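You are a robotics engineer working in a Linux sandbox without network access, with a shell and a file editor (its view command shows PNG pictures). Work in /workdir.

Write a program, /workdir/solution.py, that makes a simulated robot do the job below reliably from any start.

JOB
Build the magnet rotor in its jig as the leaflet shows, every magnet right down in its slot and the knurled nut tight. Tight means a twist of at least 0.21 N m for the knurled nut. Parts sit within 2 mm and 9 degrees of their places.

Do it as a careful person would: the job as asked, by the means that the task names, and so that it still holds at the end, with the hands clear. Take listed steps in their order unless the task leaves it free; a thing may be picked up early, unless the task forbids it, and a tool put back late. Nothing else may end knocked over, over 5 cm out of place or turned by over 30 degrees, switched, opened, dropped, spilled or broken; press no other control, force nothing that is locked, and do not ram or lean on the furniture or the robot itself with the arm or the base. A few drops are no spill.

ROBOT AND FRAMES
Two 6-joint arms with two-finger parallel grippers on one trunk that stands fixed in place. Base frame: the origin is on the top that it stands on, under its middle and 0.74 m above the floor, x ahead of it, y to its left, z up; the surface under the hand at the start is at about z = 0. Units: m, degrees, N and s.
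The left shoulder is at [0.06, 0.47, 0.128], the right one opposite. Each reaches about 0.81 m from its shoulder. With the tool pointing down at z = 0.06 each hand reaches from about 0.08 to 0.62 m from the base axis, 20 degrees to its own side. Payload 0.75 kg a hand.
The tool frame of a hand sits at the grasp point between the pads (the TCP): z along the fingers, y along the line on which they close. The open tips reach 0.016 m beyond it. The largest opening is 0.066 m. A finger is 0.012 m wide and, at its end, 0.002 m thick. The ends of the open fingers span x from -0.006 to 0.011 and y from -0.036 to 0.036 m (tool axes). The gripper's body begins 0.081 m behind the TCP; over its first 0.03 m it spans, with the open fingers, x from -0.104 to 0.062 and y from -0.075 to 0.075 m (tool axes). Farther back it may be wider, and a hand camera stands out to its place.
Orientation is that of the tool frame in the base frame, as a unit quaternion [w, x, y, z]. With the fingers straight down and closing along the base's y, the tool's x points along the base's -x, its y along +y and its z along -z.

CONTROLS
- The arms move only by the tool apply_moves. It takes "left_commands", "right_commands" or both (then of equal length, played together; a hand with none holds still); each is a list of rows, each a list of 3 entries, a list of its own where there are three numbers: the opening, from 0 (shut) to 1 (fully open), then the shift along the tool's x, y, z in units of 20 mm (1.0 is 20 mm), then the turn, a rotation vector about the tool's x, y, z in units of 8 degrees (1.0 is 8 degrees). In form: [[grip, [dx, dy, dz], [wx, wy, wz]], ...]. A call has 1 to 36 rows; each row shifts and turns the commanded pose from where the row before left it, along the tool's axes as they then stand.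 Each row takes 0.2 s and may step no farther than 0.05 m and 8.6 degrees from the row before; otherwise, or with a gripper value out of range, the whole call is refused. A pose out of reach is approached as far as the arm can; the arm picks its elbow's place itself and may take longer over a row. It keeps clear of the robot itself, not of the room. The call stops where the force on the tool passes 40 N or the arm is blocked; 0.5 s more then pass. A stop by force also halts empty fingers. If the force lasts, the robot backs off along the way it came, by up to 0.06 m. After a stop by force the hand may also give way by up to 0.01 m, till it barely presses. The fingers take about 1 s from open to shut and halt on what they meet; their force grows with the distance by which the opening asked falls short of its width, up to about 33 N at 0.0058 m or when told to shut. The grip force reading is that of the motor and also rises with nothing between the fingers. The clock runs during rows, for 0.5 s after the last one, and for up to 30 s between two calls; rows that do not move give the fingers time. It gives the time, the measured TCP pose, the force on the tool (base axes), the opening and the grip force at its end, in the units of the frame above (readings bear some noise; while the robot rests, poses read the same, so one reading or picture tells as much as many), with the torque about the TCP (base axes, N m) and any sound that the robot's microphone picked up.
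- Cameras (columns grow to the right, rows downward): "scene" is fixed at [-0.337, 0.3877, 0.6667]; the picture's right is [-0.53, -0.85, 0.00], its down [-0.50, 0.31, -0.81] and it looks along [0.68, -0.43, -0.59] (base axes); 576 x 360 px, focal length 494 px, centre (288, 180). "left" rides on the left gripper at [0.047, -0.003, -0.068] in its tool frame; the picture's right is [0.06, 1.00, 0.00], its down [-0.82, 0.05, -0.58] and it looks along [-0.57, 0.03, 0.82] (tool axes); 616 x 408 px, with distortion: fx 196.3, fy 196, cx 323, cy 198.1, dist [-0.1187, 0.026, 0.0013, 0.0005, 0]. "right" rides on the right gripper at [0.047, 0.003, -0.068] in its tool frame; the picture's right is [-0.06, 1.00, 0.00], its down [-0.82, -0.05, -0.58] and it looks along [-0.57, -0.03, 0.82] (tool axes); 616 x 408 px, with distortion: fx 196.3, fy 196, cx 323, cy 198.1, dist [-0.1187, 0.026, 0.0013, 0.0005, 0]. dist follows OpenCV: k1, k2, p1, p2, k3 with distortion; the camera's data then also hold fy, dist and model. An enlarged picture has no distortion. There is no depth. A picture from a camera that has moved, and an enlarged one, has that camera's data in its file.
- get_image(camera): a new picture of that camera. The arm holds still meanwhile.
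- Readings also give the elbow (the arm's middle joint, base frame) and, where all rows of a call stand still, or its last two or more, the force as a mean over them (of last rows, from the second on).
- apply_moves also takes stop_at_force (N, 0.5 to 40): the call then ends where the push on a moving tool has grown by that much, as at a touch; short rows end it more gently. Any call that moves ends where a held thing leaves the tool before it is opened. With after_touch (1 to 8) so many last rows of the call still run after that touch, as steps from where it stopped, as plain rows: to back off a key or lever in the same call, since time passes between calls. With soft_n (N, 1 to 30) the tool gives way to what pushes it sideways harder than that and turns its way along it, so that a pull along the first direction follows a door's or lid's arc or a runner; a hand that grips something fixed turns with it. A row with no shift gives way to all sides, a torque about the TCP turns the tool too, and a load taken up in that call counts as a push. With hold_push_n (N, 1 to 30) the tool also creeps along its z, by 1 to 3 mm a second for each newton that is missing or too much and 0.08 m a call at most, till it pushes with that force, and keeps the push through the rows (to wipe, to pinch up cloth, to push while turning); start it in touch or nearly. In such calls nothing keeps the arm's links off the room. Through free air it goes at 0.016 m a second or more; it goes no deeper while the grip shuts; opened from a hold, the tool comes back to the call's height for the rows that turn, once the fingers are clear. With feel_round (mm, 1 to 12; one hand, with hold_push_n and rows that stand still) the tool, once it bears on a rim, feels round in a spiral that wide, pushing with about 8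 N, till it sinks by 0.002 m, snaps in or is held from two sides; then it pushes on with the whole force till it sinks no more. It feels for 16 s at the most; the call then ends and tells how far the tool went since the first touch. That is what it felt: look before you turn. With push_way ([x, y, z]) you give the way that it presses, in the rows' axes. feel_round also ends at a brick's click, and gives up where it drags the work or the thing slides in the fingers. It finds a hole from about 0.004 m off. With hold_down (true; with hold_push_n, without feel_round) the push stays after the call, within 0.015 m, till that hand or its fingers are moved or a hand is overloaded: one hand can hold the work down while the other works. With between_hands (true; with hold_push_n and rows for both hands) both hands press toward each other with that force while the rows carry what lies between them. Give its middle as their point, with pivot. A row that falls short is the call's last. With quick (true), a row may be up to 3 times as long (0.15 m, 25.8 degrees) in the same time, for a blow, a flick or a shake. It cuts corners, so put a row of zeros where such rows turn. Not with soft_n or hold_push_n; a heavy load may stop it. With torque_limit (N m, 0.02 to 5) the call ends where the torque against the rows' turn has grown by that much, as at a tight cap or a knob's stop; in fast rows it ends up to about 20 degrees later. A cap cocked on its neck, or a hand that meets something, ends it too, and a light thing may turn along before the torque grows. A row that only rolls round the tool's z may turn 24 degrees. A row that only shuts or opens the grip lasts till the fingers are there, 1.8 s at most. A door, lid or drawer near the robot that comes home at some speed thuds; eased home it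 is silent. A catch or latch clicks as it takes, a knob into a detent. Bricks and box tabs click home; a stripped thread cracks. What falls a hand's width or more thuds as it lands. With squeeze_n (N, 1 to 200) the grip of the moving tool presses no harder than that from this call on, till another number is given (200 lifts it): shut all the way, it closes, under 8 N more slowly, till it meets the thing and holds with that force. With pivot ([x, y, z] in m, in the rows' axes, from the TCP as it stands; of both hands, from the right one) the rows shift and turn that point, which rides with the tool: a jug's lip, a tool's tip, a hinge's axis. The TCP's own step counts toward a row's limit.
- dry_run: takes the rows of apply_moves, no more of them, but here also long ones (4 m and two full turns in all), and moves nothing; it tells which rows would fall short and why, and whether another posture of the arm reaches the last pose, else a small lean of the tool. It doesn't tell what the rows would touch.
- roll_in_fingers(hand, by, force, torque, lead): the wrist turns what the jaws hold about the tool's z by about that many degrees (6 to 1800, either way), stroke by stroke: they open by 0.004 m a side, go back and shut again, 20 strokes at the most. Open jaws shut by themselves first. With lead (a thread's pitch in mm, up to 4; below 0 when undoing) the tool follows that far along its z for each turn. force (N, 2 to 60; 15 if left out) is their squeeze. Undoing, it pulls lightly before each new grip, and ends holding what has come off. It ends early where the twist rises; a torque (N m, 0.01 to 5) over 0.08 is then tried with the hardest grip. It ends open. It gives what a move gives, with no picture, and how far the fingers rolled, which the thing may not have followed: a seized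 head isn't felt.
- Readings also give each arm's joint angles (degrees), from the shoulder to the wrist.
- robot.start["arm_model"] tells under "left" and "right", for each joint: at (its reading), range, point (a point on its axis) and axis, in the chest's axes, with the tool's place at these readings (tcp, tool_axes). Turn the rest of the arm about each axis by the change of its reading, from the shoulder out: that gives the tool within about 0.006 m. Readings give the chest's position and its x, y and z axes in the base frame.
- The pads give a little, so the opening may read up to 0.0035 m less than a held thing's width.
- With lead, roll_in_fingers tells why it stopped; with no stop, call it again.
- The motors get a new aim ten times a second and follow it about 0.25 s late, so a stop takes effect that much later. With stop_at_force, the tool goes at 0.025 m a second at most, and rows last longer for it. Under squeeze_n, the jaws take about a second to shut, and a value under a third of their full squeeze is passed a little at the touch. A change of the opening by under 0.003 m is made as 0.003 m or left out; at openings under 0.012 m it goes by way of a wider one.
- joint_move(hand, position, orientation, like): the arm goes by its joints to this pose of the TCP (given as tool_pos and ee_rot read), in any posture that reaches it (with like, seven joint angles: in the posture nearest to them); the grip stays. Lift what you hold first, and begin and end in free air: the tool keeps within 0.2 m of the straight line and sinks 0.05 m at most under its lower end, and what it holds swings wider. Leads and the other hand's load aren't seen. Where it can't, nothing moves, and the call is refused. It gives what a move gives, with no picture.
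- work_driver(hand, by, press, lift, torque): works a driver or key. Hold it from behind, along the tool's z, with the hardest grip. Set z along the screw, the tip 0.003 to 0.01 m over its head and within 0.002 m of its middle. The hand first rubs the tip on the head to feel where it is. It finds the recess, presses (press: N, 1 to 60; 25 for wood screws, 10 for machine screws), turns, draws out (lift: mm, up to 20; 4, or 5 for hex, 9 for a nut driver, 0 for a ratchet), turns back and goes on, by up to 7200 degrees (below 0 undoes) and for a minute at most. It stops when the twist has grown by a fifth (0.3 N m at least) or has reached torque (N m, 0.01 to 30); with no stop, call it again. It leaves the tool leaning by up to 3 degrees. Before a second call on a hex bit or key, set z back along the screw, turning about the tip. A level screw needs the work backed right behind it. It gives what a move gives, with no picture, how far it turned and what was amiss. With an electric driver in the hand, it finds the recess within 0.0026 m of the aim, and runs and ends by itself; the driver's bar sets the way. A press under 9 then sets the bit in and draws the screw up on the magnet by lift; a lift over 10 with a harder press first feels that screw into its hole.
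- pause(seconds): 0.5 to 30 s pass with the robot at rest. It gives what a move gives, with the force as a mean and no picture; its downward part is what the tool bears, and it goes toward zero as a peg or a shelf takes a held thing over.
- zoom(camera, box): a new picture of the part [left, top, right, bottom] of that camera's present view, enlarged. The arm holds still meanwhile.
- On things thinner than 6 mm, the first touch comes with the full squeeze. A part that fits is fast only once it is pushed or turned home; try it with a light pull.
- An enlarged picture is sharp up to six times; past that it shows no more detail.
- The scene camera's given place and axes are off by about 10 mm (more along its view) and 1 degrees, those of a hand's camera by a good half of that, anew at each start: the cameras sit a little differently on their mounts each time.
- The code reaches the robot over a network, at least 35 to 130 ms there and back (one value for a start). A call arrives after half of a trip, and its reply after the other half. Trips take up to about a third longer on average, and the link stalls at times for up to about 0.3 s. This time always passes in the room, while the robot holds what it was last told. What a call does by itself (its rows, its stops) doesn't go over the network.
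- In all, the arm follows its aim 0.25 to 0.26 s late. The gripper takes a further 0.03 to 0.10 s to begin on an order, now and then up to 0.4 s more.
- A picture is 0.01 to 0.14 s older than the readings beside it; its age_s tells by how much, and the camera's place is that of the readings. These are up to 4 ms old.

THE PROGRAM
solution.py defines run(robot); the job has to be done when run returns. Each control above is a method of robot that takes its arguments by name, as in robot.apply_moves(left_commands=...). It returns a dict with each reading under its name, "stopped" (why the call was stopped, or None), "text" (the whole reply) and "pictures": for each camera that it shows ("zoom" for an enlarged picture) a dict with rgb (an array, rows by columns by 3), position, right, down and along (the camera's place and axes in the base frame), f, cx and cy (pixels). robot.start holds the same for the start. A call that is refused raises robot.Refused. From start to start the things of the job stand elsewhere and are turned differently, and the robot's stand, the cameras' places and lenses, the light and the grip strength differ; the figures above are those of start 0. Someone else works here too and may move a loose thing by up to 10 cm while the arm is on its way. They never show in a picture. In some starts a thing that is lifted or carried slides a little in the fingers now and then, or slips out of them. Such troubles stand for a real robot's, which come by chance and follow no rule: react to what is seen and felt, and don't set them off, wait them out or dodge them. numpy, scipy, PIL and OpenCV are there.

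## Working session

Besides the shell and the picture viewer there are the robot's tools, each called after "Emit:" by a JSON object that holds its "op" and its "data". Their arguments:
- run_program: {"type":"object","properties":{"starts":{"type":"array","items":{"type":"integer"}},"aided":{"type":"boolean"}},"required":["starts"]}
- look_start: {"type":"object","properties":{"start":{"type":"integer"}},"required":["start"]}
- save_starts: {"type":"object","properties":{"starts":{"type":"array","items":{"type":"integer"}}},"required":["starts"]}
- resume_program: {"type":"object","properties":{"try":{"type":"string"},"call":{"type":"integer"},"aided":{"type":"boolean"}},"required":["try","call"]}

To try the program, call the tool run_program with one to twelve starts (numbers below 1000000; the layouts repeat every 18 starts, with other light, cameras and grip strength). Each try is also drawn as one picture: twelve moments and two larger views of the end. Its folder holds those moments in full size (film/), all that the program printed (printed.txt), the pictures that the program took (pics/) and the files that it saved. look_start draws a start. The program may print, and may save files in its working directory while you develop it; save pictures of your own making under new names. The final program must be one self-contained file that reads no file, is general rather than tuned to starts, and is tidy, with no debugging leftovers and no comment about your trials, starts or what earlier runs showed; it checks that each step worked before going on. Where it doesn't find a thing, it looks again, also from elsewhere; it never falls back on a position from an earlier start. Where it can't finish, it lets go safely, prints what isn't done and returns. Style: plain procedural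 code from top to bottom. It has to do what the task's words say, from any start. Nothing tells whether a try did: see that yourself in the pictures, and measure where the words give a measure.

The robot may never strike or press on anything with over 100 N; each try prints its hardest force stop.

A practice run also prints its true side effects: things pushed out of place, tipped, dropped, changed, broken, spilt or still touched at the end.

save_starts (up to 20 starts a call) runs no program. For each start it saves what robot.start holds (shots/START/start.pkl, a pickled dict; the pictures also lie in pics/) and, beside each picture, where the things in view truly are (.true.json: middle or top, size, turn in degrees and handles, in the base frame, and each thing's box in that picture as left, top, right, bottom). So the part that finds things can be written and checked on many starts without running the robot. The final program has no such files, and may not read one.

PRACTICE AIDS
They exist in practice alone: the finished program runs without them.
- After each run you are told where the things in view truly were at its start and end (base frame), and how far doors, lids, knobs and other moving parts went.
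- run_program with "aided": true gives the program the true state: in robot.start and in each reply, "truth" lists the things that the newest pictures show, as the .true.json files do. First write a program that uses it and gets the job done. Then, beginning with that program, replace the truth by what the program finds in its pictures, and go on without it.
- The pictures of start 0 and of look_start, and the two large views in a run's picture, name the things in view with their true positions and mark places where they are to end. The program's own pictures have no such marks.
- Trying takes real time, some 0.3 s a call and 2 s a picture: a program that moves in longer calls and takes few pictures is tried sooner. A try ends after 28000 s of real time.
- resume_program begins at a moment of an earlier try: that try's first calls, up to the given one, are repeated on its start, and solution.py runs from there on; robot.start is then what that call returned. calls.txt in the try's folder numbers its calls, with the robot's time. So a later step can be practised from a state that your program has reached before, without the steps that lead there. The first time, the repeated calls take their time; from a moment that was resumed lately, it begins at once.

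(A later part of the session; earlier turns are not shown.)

View /workdir/runs/043_start231/film.png

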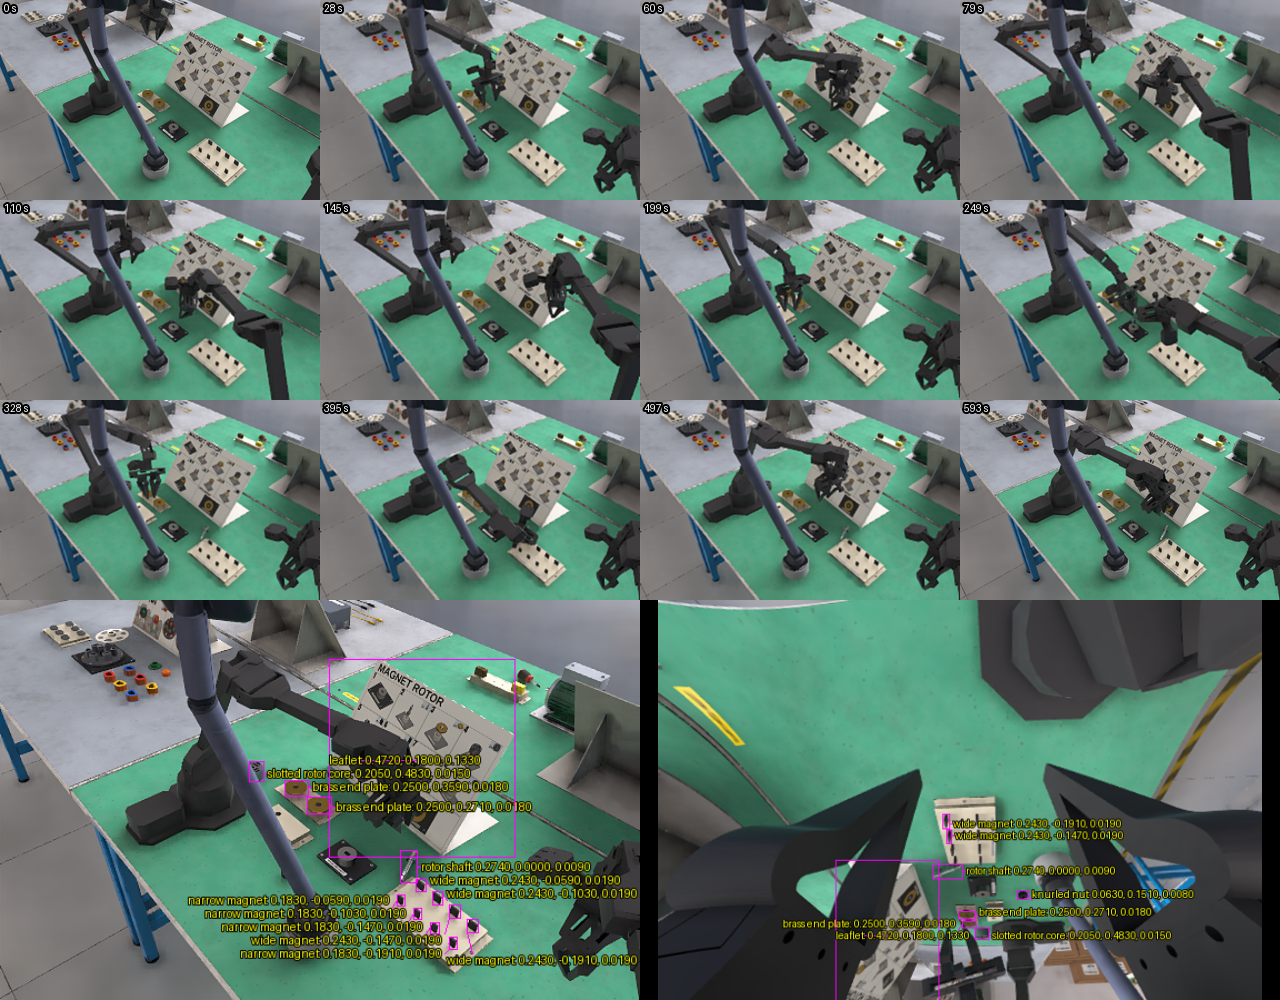

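```bash
cd /workdir/dev; ls; wc -l s/*.py; cat s/a_geom.py s/b_arm.py s/c_move.py
```

```text
an2.py
an6.py
an6b.py
an7.py
an8.py
base0.py
dbg.py
ds.py
e.py
ed.py
exp1.py
exp10.py
exp11.py
exp12.py
exp13.py
exp14.py
exp15.py
exp16.py
exp17.py
exp18.py
exp2.py
exp3.py
exp4.py
exp5.py
exp6.py
exp7.py
exp8.py
exp9.py
expb.py
expc.py
kin0.py
lib.py
main.py
md.py
meas1.py
meas2.py
meas3.py
meas4.py
meas5.py
mk.sh
ml.py
o1.txt
o2.txt
od.py
pl.py
rep.py
rp.py
rs.sh
s
s_v1
t1.py
t10.py
t11.py
t12.py
t13.py
t14.py
t15.py
t16.py
t17.py
t18.py
t19.py
t2.py
t20.py
t21.py
t3.py
t4.py
t5.py
t6.py
t7.py
t8.py
t9.py
vis0.py
x.py
x2.py
x3.py
x4.py
   98 s/a_geom.py
  140 s/b_arm.py
   91 s/c_move.py
  162 s/d_shapes.py
  239 s/e_vision.py
  134 s/f_calib.py
  255 s/g_find.py
  193 s/h_handle.py
  295 s/i_steps.py
 1607 total
"""Build the magnet rotor in its jig.

Lengths are in mm and angles in degrees, except for joint angles (radians).
Poses are 4 x 4 matrices. The hand cameras measure every part by fitting its
edges; the arms' readings are corrected by a calibration made on the jig.
"""
import cv2
import numpy as np
from numpy.linalg import inv, norm
from scipy.optimize import least_squares
from scipy.spatial import ConvexHull
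from scipy.spatial.transform import Rotation

STATE = {}
ARMS = {}


class Mishap(Exception):
    """Something went amiss that a new attempt may mend."""


class Unfinished(Exception):
    """The job can't go on."""


# ---------------------------------------------------------------- geometry

def pose(turn=None, place=(0, 0, 0)):
    T = np.eye(4)
    if turn is not None:
        T[:3, :3] = turn
    T[:3, 3] = place
    return T


def rot(vector):
    return cv2.Rodrigues(np.array(vector, float))[0]


def rotvec(R):
    return Rotation.from_matrix(R[:3, :3]).as_rotvec()


def rx(angle):
    return pose(rot([np.radians(angle), 0, 0]))


def ry(angle):
    return pose(rot([0, np.radians(angle), 0]))


def rz(angle):
    return pose(rot([0, 0, np.radians(angle)]))


def at(x=0, y=0, z=0):
    return pose(None, (x, y, z))


def twist(x):
    return pose(rot(x[:3]), x[3:6])


def apply(T, points):
    return np.asarray(points, float) @ T[:3, :3].T + T[:3, 3]


def unit(v):
    return np.asarray(v, float) / (norm(v) + 1e-12)


def angle_between(a, b):
    return float(np.degrees(np.arccos(np.clip(unit(a) @ unit(b), -1, 1))))


def turn_size(A, B):
    return np.degrees(norm(rotvec(inv(A) @ B)))


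def nearest_turn(R):
    u, _, v = np.linalg.svd(np.array(R, float))
    return u @ v


def turn_onto(a, b):
    """The smallest turn that takes direction a to direction b."""
    return pose(rot(unit(np.cross(a, b)) * np.radians(angle_between(a, b))))


def between(A, B, share):
    R = A[:3, :3] @ rot(rotvec(inv(A) @ B) * share)
    return pose(R, A[:3, 3] + share * (B[:3, 3] - A[:3, 3]))


def heading(T):
    return np.degrees(np.arctan2(T[1, 0], T[0, 0]))


# ---------------------------------------------------------------- the arms

JOINTS = [0, 1, 3, 4, 5, 6]
DOWN = ry(180)
TIP = np.array([3.5, 0, 15.5])
FRICTION = np.radians([0.1, 1.0, 0.3, 0.04, 0.15, 0.24])


def quaternion_pose(place, quaternion):
    w, x, y, z = quaternion
    return pose(Rotation.from_quat([x, y, z, w]).as_matrix(), 1000 * np.array(place))


def picture_pose(picture):
    axes = np.array([picture["right"], picture["down"], picture["along"]]).T
    return pose(nearest_turn(axes), 1000 * np.array(picture["position"]))


def forward(arm, q):
    """The tool pose that the motors read at joint angles q, and its Jacobian."""
    T, axes, points = arm["chest"], [], []
    for point, axis, change in zip(arm["points"], arm["axes"], q - arm["zero"]):
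        axes.append(T[:3, :3] @ axis)
        points.append(apply(T, point))
        R = rot(axis * change)
        T = T @ pose(R, point - R @ point)
    T = T @ arm["tool"]
    return T, np.vstack([np.transpose(axes), np.cross(axes, T[:3, 3] - np.array(points)).T])


def pose_error(goal, T):
    return np.r_[rotvec(goal[:3, :3] @ T[:3, :3].T), goal[:3, 3] - T[:3, 3]]


def inverse(arm, goal, q):
    """Joint angles near q for a read pose, or None where it is out of reach."""
    weight = np.array([200, 200, 200, 1, 1, 1.0])
    for _ in range(25):
        T, J = forward(arm, q)
        error, J = pose_error(goal, T) * weight, J * weight[:, None]
        if norm(error) < 0.005:
            return q
        step = np.linalg.solve(J.T @ J + np.eye(6), J.T @ error)
        q = q + step / max(1, abs(step).max() / 0.5)
    return None


def note(reply):
    """Take over the readings of a reply."""
    STATE["reply"] = reply
    for hand, arm in ARMS.items():
        arm["read"] = quaternion_pose(reply[hand + "_tool_pos"], reply[hand + "_ee_rot"])
        q = np.radians(reply[hand + "_joint angles"])[JOINTS]
        T, J = forward(arm, q)
        weight = np.array([1000, 1000, 1000, 20, 20, 20.0])
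        J = J * weight[:, None]
        error = pose_error(arm["read"], T) * weight
        arm["q"] = q + np.linalg.solve(J.T @ J + 1000 ** 2 * np.eye(6), J.T @ error)
        arm["width"] = 1000 * reply[hand + "_gripper_width"]
    return reply


def set_up(robot):
    start = robot.start
    STATE.update({"robot": robot, "built": [], "waiting": [], "surveys": 0, "bare": np.zeros(len(FLOOR), bool)})
    for hand in ("left", "right"):
        model, picture = start["arm_model"][hand], start["pictures"][hand]
        read = quaternion_pose(start[hand + "_tool_pos"], start[hand + "_ee_rot"])
        ARMS[hand] = dict(
            hand=hand,
            chest=pose(nearest_turn(np.transpose(start["chest axes"])),
                       1000 * np.array(start["chest position"])),
            points=1000 * np.array(model["point"])[JOINTS],
            axes=[unit(model["axis"][j]) for j in JOINTS],
            zero=np.radians(model["at"])[JOINTS],
            limits=np.radians(model["range"])[JOINTS],
            tool=pose(nearest_turn(np.transpose(model["tool_axes"])), 1000 * np.array(model["tcp"])),
            lens={key: picture[key] for key in ("f", "fy", "cx", "cy", "dist")},
            size=picture["rgb"].shape[1::-1],
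            base=np.eye(4), offsets=np.zeros(6), lead=np.array([FRICTION, -FRICTION]),
            command=read, grip=1.0, load=0.0, halted=False, held=0)
    note(start)
    for hand, arm in ARMS.items():
        arm["read_mount"] = inv(forward(arm, arm["q"])[0]) @ picture_pose(start["pictures"][hand])
        arm["mount"] = at(*-TIP) @ arm["read_mount"]


def rows_through(arm, commands):
    """Rows that lead through read poses, rounded as the robot rounds them."""
    rows, T = [], arm["command"]
    for goal in commands:
        first, step = T, inv(T) @ goal
        count = int(max(1, np.ceil(norm(step[:3, 3]) / 40), np.ceil(turn_size(T, goal) / 8.2)))
        for i in range(count):
            step = inv(T) @ between(first, goal, (i + 1) / count)
            shift = np.round(step[:3, 3], 1)
            turn = np.round(np.degrees(rotvec(step)) / 0.04) * 0.04
            T = T @ pose(rot(np.radians(turn)), shift)
            rows.append(([float(arm["grip"]), (shift / 20).tolist(), (turn / 8).tolist()], T))
    return rows


def halt(arm):
    """After a stop the robot's own aim is where the arm stands."""
    arm["command"], arm["halted"] = forward(arm, arm["q"] + sag(arm, arm["q"]))[0], True
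    return False


def send(arm, commands, **options):
    """Play read poses; False if the robot stopped on the way."""
    rows = rows_through(arm, commands)
    for i in range(0, len(rows), 36):
        part = rows[i:i + 36]
        reply = note(STATE["robot"].apply_moves(
            **{arm["hand"] + "_commands": [row for row, _ in part]}, **options))
        arm["command"] = part[-1][1]
        if reply["stopped"]:
            halt(arm)
        if arm["width"] < arm["held"] - 3.8:
            arm["held"] = arm["load"] = 0
            STATE["last seen"] = at(*tip_pose(arm)[:2, 3])
            raise Mishap("the part left the fingers")
        if reply["stopped"]:
            return False
    return True


def joint_move(arm, T):
    """Go to a read pose by the joints, which also sets the robot's own aim afresh; False if that is refused."""
    robot, (x, y, z, w) = STATE["robot"], Rotation.from_matrix(T[:3, :3]).as_quat()
    try:
        note(robot.joint_move(hand=arm["hand"], position=(T[:3, 3] / 1000).tolist(), orientation=[w, x, y, z],
                              like=list(STATE["reply"][arm["hand"] + "_joint angles"])))
    except robot.Refused as refusal:
        print("REFUSED", refusal)
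        return False
    arm["command"], arm["halted"] = T, False
    return True




def tip_pose(arm, q=None):
    """Where the fingertips truly are, by the calibration; z runs along the fingers."""
    return arm["base"] @ forward(arm, (arm["q"] if q is None else q) + arm["offsets"])[0] @ at(*TIP)


def joints_for(arm, T, near=None):
    """Joint readings that put the fingertips at the true pose T, or None."""
    goal = inv(arm["base"]) @ T @ at(*-TIP)
    shoulder, wrist = apply(arm["chest"], arm["points"][1]), apply(goal, [0, 0, -200])
    if norm(wrist - shoulder) > 604:
        return None
    if near is None:
        q = np.radians([0, 10, 80, 0, 85, 0])
        q[0] = arm["axes"][0][2] * np.arctan2(*(wrist - shoulder)[1::-1])
        rolled = [q + [0, 0, 0, 0, 0, roll] for roll in np.arange(-3, 3.1, 1.0)]
        q = inverse(arm, goal, min(rolled, key=lambda q: turn_size(forward(arm, q)[0], goal)))
    else:
        q = inverse(arm, goal, near + arm["offsets"])
    if q is None:
        return None
    q = q - arm["offsets"]
    if near is None:
        q[5] = (q[5] + np.pi) % (2 * np.pi) - np.pi
    low = np.maximum(arm["limits"][:, 0] + 0.06, np.radians([-170, -70, 26, -100, 12, -180]))
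    high = np.minimum(arm["limits"][:, 1] - 0.06, np.radians([170, 90, 155, 100, 130, 180]))
    return q if (low < q).all() and (q < high).all() else None


def sag(arm, q):
    """By how much the joints' aims must lead to bear the arm's weight."""
    lever = forward(arm, q)[1][5]
    return np.radians([0, 0.0026, 0.001, 0, 0, 0]) * lever * (1 + 0.9 * arm["load"])


def play(arm, path, still=1, learn=0.0, **options):
    """Follow joint readings, leading each joint against its weight and friction."""
    start, (up, down), commands = arm["q"], arm["lead"], []
    for q in path:
        way = np.clip((q - start) / 0.002, -1, 1)
        commands.append(forward(arm, q + sag(arm, q) + (up + down) / 2 + way * (up - down) / 2)[0])
    done = send(arm, commands + commands[-1:] * still, **options)
    if done and (norm(tip_pose(arm, q)[:3, 3] - tip_pose(arm)[:3, 3]) > 25 or abs(q - arm["q"]).max() > 0.15):
        return halt(arm)
    for joint in np.flatnonzero(done & (abs(q - start) > 0.004)):
        arm["lead"][int(way[joint] < 0), joint] += learn * np.clip(q[joint] - arm["q"][joint], -0.008, 0.008)
    return done


def straight_path(arm, T, step):
    first, q, path = tip_pose(arm), arm["q"], []
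    count = int(max(norm(T[:3, 3] - first[:3, 3]) / step, turn_size(first, T) / 7)) + 1
    for i in range(count):
        q = joints_for(arm, between(first, T, (i + 1) / count), q)
        if q is None:
            return None
        path.append(q)
    return path


def move(arm, T, step=20, still=1, **options):
    """Go straight to the true pose T; False if that is out of reach or blocked."""
    path = straight_path(arm, T, step)
    return path is not None and play(arm, path, still, **options)


def swing(arm, T, still=1):
    """Take the fingertips straight to T through free air, turning the hand as the joints allow."""
    last, first, here = joints_for(arm, T), arm["q"], tip_pose(arm)
    if last is None:
        return False
    count, path = int(max(norm(T[:3, 3] - here[:3, 3]) / 25, abs(last - first).max() / 0.11)) + 2, []
    for share in np.arange(1, count + 1) / count:
        share = (share + (1 - np.cos(np.pi * share)) / 2) / 2
        q = first + (last - first) * share
        on_line = joints_for(arm, pose(tip_pose(arm, q)[:3, :3], between(here, T, share)[:3, 3]), q)
        path.append(q if on_line is None else on_line)
    return play(arm, path, still)


def approach(arm, T, distances, way=(0, 0, 1)):
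    """Come up to T in stages through free air, learning at each by how much the joints fall short."""
    return all(move(arm, at(*np.multiply(way, distance)) @ T, step=4 + distance / 3, still=2, learn=0.5)
               for distance in distances)


def set_grip(arm, width, **options):
    arm["grip"] = float(np.clip(width / 66, 0, 1))
    return send(arm, [arm["command"]], **options)
```

```bash
cd /workdir/dev; cat s/d_shapes.py s/e_vision.py
```

```text
# ---------------------------------------------------------------- shapes
# An edge is a row of a point and a direction; a solid is rows of bounding planes.

def ring(radius, z, count=40):
    a = (np.arange(count) + 0.5) * 2 * np.pi / count
    c, s = np.cos(a), np.sin(a)
    return np.c_[radius * c, radius * s, 0 * a + z, -s, c, 0 * a]


def line(p, q, count=10):
    p, q = np.array(p, float), np.array(q, float)
    shares = np.linspace(0.1, 0.9, count)[:, None]
    return np.c_[p + shares * (q - p), np.tile(unit(q - p), (count, 1))]


def placed(T, edges):
    return np.c_[apply(T, edges[:, :3]), edges[:, 3:] @ T[:3, :3].T]


def rectangle(x, y, length, width, z, count=6):
    corners = [(x + a * length / 2, y + b * width / 2, z) for a, b in ((1, -1), (1, 1), (-1, 1), (-1, -1))]
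    return np.vstack([line(corners[i - 1], corners[i], count) for i in range(4)])


def double_d(radius, flats, z):
    arcs, x = ring(radius, z, 36), np.sqrt(radius ** 2 - flats ** 2 / 4)
    lines = [line((x, y, z), (-x, y, z), 8) for y in (flats / 2, -flats / 2)]
    return np.vstack([arcs[abs(arcs[:, 1]) < 0.45 * flats]] + lines)


def flanks(radius, low, high, eye, count=10, flats=1e3):
    """The two lines that bound an upright cylinder as seen from the eye."""
    towards = np.arctan2(eye[1], eye[0])
    spread = np.arccos(min(1, radius / norm(eye[:2])))
    lines = []
    for a in (towards - spread, towards + spread):
        y = np.clip(radius * np.sin(a), -flats / 2, flats / 2)
        x = np.sign(np.cos(a)) * np.sqrt(radius ** 2 - y ** 2)
        lines.append(line((x, y, low), (x, y, high), count))
    return np.vstack(lines)


def outline(corners, eye, step=1.0):
    """The edges that bound a convex body as seen from the eye."""
    rays = (corners - eye) @ turn_onto([0, 0, 1], corners.mean(0) - eye)[:3, :3]
    hull = corners[cv2.convexHull(np.float32(1000 * rays[:, :2] / rays[:, 2:]), returnPoints=False)[:, 0]]
    return np.vstack([line(p, q, int(norm(p - q) / step))
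                      for p, q in zip(hull, np.roll(hull, 1, 0)) if norm(p - q) > 2 * step])


def drum(radius, low, high, flats=1e3):
    """The corners of an upright cylinder."""
    return np.vstack([ring(radius, z, 24)[:, :3] for z in (low, high)]).clip([-1e3, -flats / 2, -1e3], [1e3, flats / 2, 1e3])


def solid(corners):
    return np.unique(np.round(ConvexHull(corners).equations * [1, 1, 1, -1], 5), axis=0)


def corners_of(xs, ys, zs):
    return np.array([(x, y, z) for x in xs for y in ys for z in zs], float)


def moved(T, solids):
    return [np.c_[s[:, :3] @ T[:3, :3].T, s[:, 3] + s[:, :3] @ T[:3, :3].T @ T[:3, 3]] for s in solids]


def hidden(points, eye, solids):
    """Which points lie behind or within one of the solids."""
    behind = np.zeros(len(points), bool)
    for planes in solids:
        slope = (eye - points) @ planes[:, :3].T + 1e-9
        meet = (planes[:, 3] - 0.06 - points @ planes[:, :3].T) / slope
        behind |= np.where(slope < 0, meet, 0).max(1).clip(0) < np.where(slope > 0, meet, 1).min(1).clip(max=1)
    return behind


def jig_edges(eye):
    return np.vstack([ring(21, 28, 80), double_d(7.16, 9.2, 28), rectangle(0, 0, 110, 80, 6.3, 20),
                      rectangle(0, -32, 62.1, 9.2, 8.3, 10)])


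def shaft_edges(eye):
    return np.vstack([double_d(7.03, 9.1, 0), flanks(7.03, 0, 20, eye, 10, 9.1), ring(11, 20), ring(11, 26.55),
                      flanks(11, 20, 26.5, eye, 4), flanks(6.9, 28, 64, eye, 16, 10.67),
                      double_d(6.9, 10.67, 64.2), flanks(4.97, 66, 82, eye), ring(3.77, 84, 24)])


def plate_edges(eye):
    rim = np.vstack([ring(29, 0.4, 64), ring(29, 3.6, 64)])
    near = rim[:, :2] @ eye[:2] > 29 ** 2
    return np.vstack([rim[near == ((rim[:, 2] < 2) == (eye[2] > 2))], ring(7.25, 3.3 if eye[2] > 2 else 0.7, 24)])


def core_edges(eye):
    slots = np.vstack([rectangle(14, 0, 5.35, 19.35, 0, 4), rectangle(22.5, 0, 5.35, 13.35, 0, 4)])
    face = np.vstack([placed(rz(a), slots) for a in (0, 90, 180, 270)] + [double_d(7.1, 10.85, 0)])
    return np.vstack([placed(at(z=30 * (eye[2] > 15)), face), ring(29, 0, 64), ring(29, 30, 64),
                      flanks(29, 0, 30, eye)])


def nut_edges(eye):
    return np.vstack([ring(14.8, 6.6, 60), ring(14.8, 15.4, 60), ring(9.9, 0.4), flanks(14.9, 7, 15, eye, 6),
                      flanks(10, 0.5, 6, eye, 4), ring(5.3, 16 * (eye[2] > 8), 30)])


def part(name, body, **facts):
    corners = np.vstack(body)
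    return dict(dict(name=name, body=body, solids=[solid(lump) for lump in body], corners=corners,
                     height=round(corners[:, 2].max()), raised=0, sight=0, step=30, reach=15), **facts)


def magnet_shape(name, width):
    corners = np.vstack([corners_of((-x, x), (-y, y), (15 - z, 15 + z)) for x, y, z in
                         np.array([width / 2, 2.47, 14.88]) - 0.9 * (1 - np.eye(3))])
    return part(name, [corners], width=width, radius=20, edges=lambda eye: outline(corners, eye, 0.8),
                period=180, two_ended=True, colour="dark", tilts=[0], fallen=[30, 60, 90], sure=0.8, sight=50,
                grip_height=24, grips=[(yaw, (4.8, width)[yaw % 180 > 0], 0) for yaw in range(0, 360, 90)])


def finger_shape(width):
    """The fingers in the frame of their tips, at this opening."""
    y = width / 2 - 0.05
    upper, lower, outer = np.array([[5.05, y, 0], [-5.05, y, 0], [5.05, y + 1.6, 0]])
    edges = np.vstack([line(upper, lower, 24), line(lower, lower + 22 * np.array([-0.345, 0.1, -1]), 30),
                       line(outer, outer + 12 * np.array([0.21, 0.46, -1]), 30), line(upper, outer, 3)])
    wedge = np.vstack([corners_of((-5.4, 5.4), (y - 0.3, y + 2), [0.3]),
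                       corners_of((-27, 18), (y + 5.7, y + 31), [-60])])
    both = np.vstack([edges, edges * [1, -1, 1, 1, -1, 1]])
    return dict(edges=lambda eye: both, solids=[], wedges=[solid(wedge), solid(wedge * [1, -1, 1])])


def tray_edges(eye):
    edges = np.vstack([placed(T, shape["edges"](apply(inv(T), eye))[::2]) for shape, T in TRAY_SLOTS])
    return edges[edges[:, 2] > 15]


def round_grips(width):
    return [(yaw, width, 0) for yaw in range(0, 360, 15)]


# A part's frame lies in the middle of its lower end as it is built in. tilts and fallen list how it may lie.
# A grip is a turn about its axis, the width there and a cost.
JIG = dict(name="jig", height=28, radius=70, edges=jig_edges, solids=[solid(drum(21, 8, 28))])
SHAFT = part("shaft", [drum(7.03, 0, 20, 9.1), drum(11, 20, 26.55), drum(6.9, 26, 64.2, 10.67), drum(4.7, 64, 83.6)],
             radius=46, edges=shaft_edges, period=180, two_ended=False, tilts=[0], fallen=[96, 80], step=15,
             colour="grey", coloured=[drum(11, 25, 26.55), drum(4.9, 64, 84)], sure=0.58, sight=22, grip_height=45,
             grips=[(yaw, (10.7, 13.8)[yaw % 180 > 0], 4 * (yaw % 180 > 0)) for yaw in range(0, 360, 30)])
PLATE = part("plate", [drum(29, 0, 4)], radius=31, edges=plate_edges, solids=[], period=0, two_ended=True,
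             colour="brass", tilts=[0], raised=16, fallen=[15, 30], sure=0.85, grip_height=2, grips=round_grips(58))
CORE = part("core", [drum(29, 0, 30)], radius=34, edges=core_edges, period=180, two_ended=True,
            colour="grey", tilts=[0], fallen=[12, 90], sure=0.78, grip_height=22, grips=round_grips(58))
NUT = part("nut", [drum(14.7, 6.6, 15.5), drum(9.9, 0.4, 7)], radius=18, edges=nut_edges, period=0, two_ended=False,
           colour="dark", tilts=[0, 20, 40, 60, 90, 130, 155, 180], fallen=[], sure=0.7, grip_height=11,
           grips=round_grips(29.6))
WIDE = magnet_shape("wide magnet", 18.9)
NARROW = magnet_shape("narrow magnet", 12.9)
TRAY_SLOTS = [(shape, at(x, y, 4)) for shape, y in ((WIDE, 30), (NARROW, -30)) for x in (-66, -22, 22, 66)]
TRAY = part("tray", [apply(T, shape["corners"]).clip([-99, -99, 15]) for shape, T in TRAY_SLOTS], radius=90,
            edges=tray_edges, solids=[], period=360, colour="dark", tilts=[0], raised=15, fallen=[], sure=0.9,
            step=6, reach=48)

# ---------------------------------------------------------------- measuring in pictures

def view_of(picture, camera):
    rgb = picture["rgb"]
    image = cv2.GaussianBlur(16 * np.sqrt(np.float32(rgb) + 4), (0, 0), 0.8)
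    return dict(rgb=rgb, image=image, f=picture["f"], middle=np.array([picture["cx"], picture["cy"]]) - 0.5,
                camera=camera, covers=[], fingers=[])


def zoom(arm, box):
    """An enlarged part of a hand camera's picture, with the camera's true pose."""
    picture = STATE["robot"].zoom(camera=arm["hand"], box=[int(n) for n in box])["pictures"]["zoom"]
    view = view_of(picture, tip_pose(arm) @ arm["mount"])
    return with_fingers(dict(view, q=arm["q"]), arm)


def with_fingers(view, arm):
    """A picture in which what lies behind an arm's fingers counts as covered."""
    wedges = moved(tip_pose(arm), finger_shape(arm["width"])["wedges"])
    return dict(view, covers=view["covers"] + wedges, fingers=view["fingers"] + wedges)


def look(arm, point, radius):
    """An enlarged picture of what lies round a point."""
    lens, size = arm["lens"], np.array(arm["size"])
    ball = np.vstack([placed(turn, ring(radius, 0, 12))[:, :3] for turn in (rx(0), rx(90), ry(90))])
    ball += apply(inv(tip_pose(arm) @ arm["mount"]), point)
    ball[:, 2] = np.maximum(ball[:, 2], 0.55 * norm(ball[:, :2], axis=1) + 1)
    matrix = np.array([[lens["f"], 0, lens["cx"]], [0, lens["fy"], lens["cy"]], [0, 0, 1]])
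    pixels = cv2.projectPoints(ball, np.zeros(3), np.zeros(3), matrix, np.array(lens["dist"], float))[0][:, 0]
    low = np.clip(pixels.min(0), 0, size - 40)
    return zoom(arm, np.r_[low, np.clip(pixels.max(0), low + 40, size)])


def look_at(arm, shape, T, margin=6):
    return look(arm, middle_of(shape, T), shape["radius"] + margin)


def middle_of(shape, T):
    return apply(T, [0, 0, shape["height"] / 2])


def project(view, T, edges):
    """The pixels of edge points and the edges' normals in the picture."""
    edges = placed(inv(view["camera"]) @ T, edges)
    rays = edges[:, :2] / np.maximum(edges[:, 2:3], 1)
    along = edges[:, 3:5] - rays * edges[:, 5:]
    along /= norm(along, axis=1)[:, None] + 1e-12
    return rays * view["f"] + view["middle"], np.c_[along[:, 1], -along[:, 0]]


def pixels_of(view, points):
    rays = apply(inv(view["camera"]), points)
    return rays[:, :2] / np.maximum(rays[:, 2:], 1) * view["f"] + view["middle"]


def in_picture(view, pixels):
    return ((pixels > 3) & (pixels < np.array(view["rgb"].shape[1::-1]) - 4)).all(1)


def in_sight(view, points):
    return in_picture(view, pixels_of(view, points)) & ~hidden(points, view["camera"][:3, 3], view["covers"])


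def seen_edges(view, shape, T):
    eye = apply(inv(T), view["camera"][:3, 3])
    edges = shape["edges"](eye)
    return edges[~hidden(edges[:, :3], eye, shape["solids"] + moved(inv(T), view["covers"]))]


def nearest_edges(view, pixels, normals, reach):
    """How far along each normal the picture shows an edge, and whether it shows one."""
    steps = np.arange(-reach - 1, reach + 1.01, 0.5)
    profile = 0
    for aside in (-1.5, 0, 1.5):
        grid = np.float32((pixels + aside * normals[:, ::-1] * [1, -1])[:, None] + steps[:, None] * normals[:, None])
        profile += cv2.remap(view["image"], grid, None, cv2.INTER_LINEAR, borderMode=cv2.BORDER_REPLICATE) / 3
    slope, steps = norm(profile[:, 2:] - profile[:, :-2], axis=2), steps[2:-2]
    before, here, after = slope[:, :-2], slope[:, 1:-1], slope[:, 2:]
    merit = np.where((here >= before) & (here > after), here * np.exp(-(steps / reach) ** 2), 0)
    best = np.arange(len(pixels)), merit.argmax(1)
    bend = np.minimum(before[best] - 2 * here[best] + after[best], -1e-6)
    offsets = steps[best[1]] + np.clip(0.25 * (before[best] - after[best]) / bend, -0.5, 0.5)
    return offsets, (merit[best] > 0) & (here[best] > 2.5)


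def fit(views, shape, T, spread, expected=None, frame=None, reaches=(10, 7, 5, 3, 2, 2)):
    """Move a shape from T onto its edges; gives the pose and the share of edges that match.

    spread tells how far it may lie from the expected pose: three turns, then three shifts,
    in the axes of frame or else in its own.
    """
    expected = T if expected is None else expected
    own = np.eye(4) if frame is None else inv(frame) @ expected
    change = np.kron(np.eye(2), own[:3, :3])
    change[3:, :3] = np.cross(own[:3, 3], own[:3, :3].T).T
    stiffness = change.T @ np.diag(1 / np.r_[np.radians(spread[:3]), spread[3:]] ** 2) @ change
    sizes = np.array([view["f"] / apply(inv(view["camera"]), T[:3, 3])[2] for view in views])
    for reach in reaches:
        rows, misses, count = [np.zeros((0, 6))], [np.zeros(0)], 0
        for view, scale in zip(views, sizes.min() / sizes):
            edges = seen_edges(view, shape, T)
            pixels, normals = project(view, T, edges)
            inside = in_picture(view, pixels)
            if inside.any():
                offsets, found = nearest_edges(view, pixels[inside], normals[inside], reach)
                points, normals = edges[inside][found, :3], normals[inside][found]
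                local = inv(view["camera"]) @ T
                rays = apply(local, points)
                pull = np.c_[normals, -(normals * rays[:, :2]).sum(1) / rays[:, 2]] * view["f"] / rays[:, 2:]
                pull = pull @ local[:3, :3]
                rows.append(scale * np.c_[np.cross(points, pull), pull])
                misses.append(scale * offsets[found])
                count += inside.sum()
        J, misses, x = np.vstack(rows), np.concatenate(misses), np.zeros(6)
        away = inv(expected) @ T
        away = np.r_[rotvec(away), away[:3, 3]]
        for _ in range(6):
            weights = 1 / (1 + ((misses - J @ x) / max(0.6, reach / 4)) ** 2)
            x = np.linalg.solve(J.T @ (J * weights[:, None]) + stiffness, J.T @ (weights * misses) - stiffness @ away)
        T = T @ twist(x)
    return T, (abs(misses - J @ x) < 1).sum() / max(count, 30)


def edge_maps(view, shrink):
    """For eight directions, how clearly each pixel of the shrunken picture lies on such an edge."""
    if shrink not in view:
        small = cv2.resize(view["image"], None, fx=1 / shrink, fy=1 / shrink, interpolation=cv2.INTER_AREA)
        small = cv2.GaussianBlur(small, (0, 0), 0.8)
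        gx, gy = cv2.Sobel(small, -1, 1, 0), cv2.Sobel(small, -1, 0, 1)
        slopes = np.array([norm(gx * np.float32(np.cos(a)) + gy * np.float32(np.sin(a)), axis=2)
                           for a in np.arange(8) * np.pi / 8])
        view[shrink] = (slopes - np.roll(slopes, 4, 0)) / (slopes.max(0) + 25)
    return view[shrink]


def colour_map(view, colour, shrink):
    """How well each pixel of the shrunken picture has a colour, from -0.5 to 0.5; 0 where it is covered."""
    if (colour, shrink) not in view:
        small = cv2.resize(np.float32(view["rgb"]), None, fx=1 / shrink, fy=1 / shrink, interpolation=cv2.INTER_AREA)
        red, green, blue = np.log(small + 8).transpose(2, 0, 1)
        greenness, warmth = green - (red + blue) / 2, red - blue
        if (greenness > 0.3).mean() > 0.03:
            warmth -= np.median(warmth[greenness > 0.3]) + 0.3
        table = np.minimum((greenness - 0.19) / 0.16, (0.15 - warmth) / 0.2)
        grey = np.minimum(-table, (0.14 - warmth) / 0.12)
        maps = dict(table=table, grey=grey, brass=(warmth - 0.55) / 0.3,
                    dark=np.maximum(np.minimum(-table, (4.6 - green - np.maximum(warmth - 0.1, 0) * 4) / 0.4),
                                    (3.65 - green) / 0.3))
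        pixels = (np.dstack(np.indices(green.shape)[::-1]).reshape(-1, 2) + 0.5) * shrink - 0.5
        rays = np.c_[(pixels - view["middle"]) / view["f"], np.ones(len(pixels))]
        covered = hidden(apply(view["camera"], 400 * rays), view["camera"][:3, 3], view["fingers"])
        view[colour, shrink] = np.float32(maps[colour].clip(-0.5, 0.5) * ~covered.reshape(green.shape))
    return view[colour, shrink]


def edge_match(view, shape, T, reach, shrink):
    """The score of a shape's edges for each shift of up to reach pixels of the shrunken picture."""
    pixels, normals = project(view, T, seen_edges(view, shape, T))
    count = len(seen_edges(dict(view, covers=[]), shape, T))
    maps, total = edge_maps(view, shrink), np.zeros((2 * reach + 1, 2 * reach + 1), np.float32)
    directions = np.int32(np.round(np.arctan2(normals[:, 1], normals[:, 0]) * 8 / np.pi)) % 8
    corners = np.int32(np.round(np.clip((pixels + 0.5) / shrink - 0.5, -1e4, 1e4))) - reach
    for (x, y), direction in zip(corners.tolist(), directions.tolist()):
        piece = maps[direction, max(y, 0):max(y + 2 * reach + 1, 0), max(x, 0):max(x + 2 * reach + 1, 0)]
        total[max(-y, 0):max(-y, 0) + piece.shape[0], max(-x, 0):max(-x, 0) + piece.shape[1]] += piece
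    return total / max(len(pixels), 0.6 * count, 20)


def colour_match(view, shape, T, reach, shrink):
    """Likewise, by how much more of a part's colour lies within its outline than in a band round it."""
    def outlines(lumps):
        return [((pixels_of(view, apply(T, lump)) + 0.5) / shrink - 0.5).clip(-300, 600) for lump in lumps]

    def filled(lumps):
        mask = np.zeros(size[::-1], np.uint8)
        for pixels in outlines(lumps):
            cv2.fillConvexPoly(mask, cv2.convexHull(np.int32(16 * (pixels - low))), 1, shift=4)
        return mask
    band = int(np.clip(3 * view["f"] / norm((T - view["camera"])[:3, 3]) / shrink, 2, 8))
    pixels = np.vstack(outlines(shape["body"]))
    low = np.int32(pixels.min(0)) - band - 1
    size = np.int32(pixels.max(0)) + band + 2 - low
    whole = filled(shape["body"])
    inside = filled(shape["coloured"]) if "coloured" in shape and T[2, 2] > 0.7 else whole
    around = cv2.dilate(whole, cv2.getStructuringElement(cv2.MORPH_ELLIPSE, (2 * band + 1,) * 2)) - whole
    rim = inside - cv2.erode(inside, np.ones((2 * band + 1,) * 2))
    weights = (inside / (inside.sum() + 1) + rim / (rim.sum() + 1)) / 2 - around / (around.sum() + 1)
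    piece = cv2.warpAffine(colour_map(view, shape["colour"], shrink), np.c_[np.eye(2), reach - low],
                           (size + 2 * reach).tolist(), flags=cv2.INTER_NEAREST)
    return cv2.matchTemplate(piece, np.float32(weights), cv2.TM_CCORR)


def match(view, shape, T, reach, shrink):
    """A shape's score by its edges and, where it has one, by its colour."""
    score = edge_match(view, shape, T, reach, shrink)
    return score + 0.6 * colour_match(view, shape, T, reach, shrink) if "colour" in shape else score


def snap(view, shape, poses, reach, level=False, shrink=3):
    """The best of some poses, shifted by up to reach across the line of sight (or level), and its score."""
    best, camera = (poses[0], -1), view["camera"]
    for T in poses:
        middle = apply(T, [0, 0, shape.get("height", 0) / 2])
        ray = apply(inv(camera), middle)
        if ray[2] < 20:
            continue
        pixels = int(reach * view["f"] / ray[2] / shrink) + 1
        scores = match(view, shape, T, pixels, shrink)
        row, column = np.unravel_index(scores.argmax(), scores.shape)
        if scores[row, column] > best[1]:
            way = camera[:3, :3] @ (ray + np.array([column - pixels, row - pixels, 0]) * shrink * ray[2] / view["f"])
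            if level and way[2] < -1:
                way = way * (middle[2] - camera[2, 3]) / way[2]
            best = at(*(camera[:3, 3] + way - middle)) @ T, scores[row, column]
    return best


def search(views, shape, poses, shifts, shrink=3, slack=0):
    """The pose and shift that match several pictures best, and the score; the pictures may disagree by slack pixels."""
    best = poses[0], -1
    for T in poses:
        middle, total = middle_of(shape, T)[None], 0
        for view in views:
            steps = np.int32(np.round((pixels_of(view, middle + shifts) - pixels_of(view, middle)) / shrink))
            reach = min(int(abs(steps).max()), 150)
            scores = match(view, shape, T, reach, shrink)
            scores = 0.3 * scores + 0.7 * cv2.dilate(scores, np.ones((2 * slack + 1,) * 2))
            total += scores[tuple(np.clip(steps + reach, 0, 2 * reach).T[::-1])] / len(views)
        if total.max() > best[1]:
            best = at(*shifts[total.argmax()]) @ T, total.max()
    return best


def at_depths(view, T, shares):
    """A pose at several distances along its line of sight."""
    return [at(*(T[:3, 3] - view["camera"][:3, 3]) * share) @ T for share in shares]
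```

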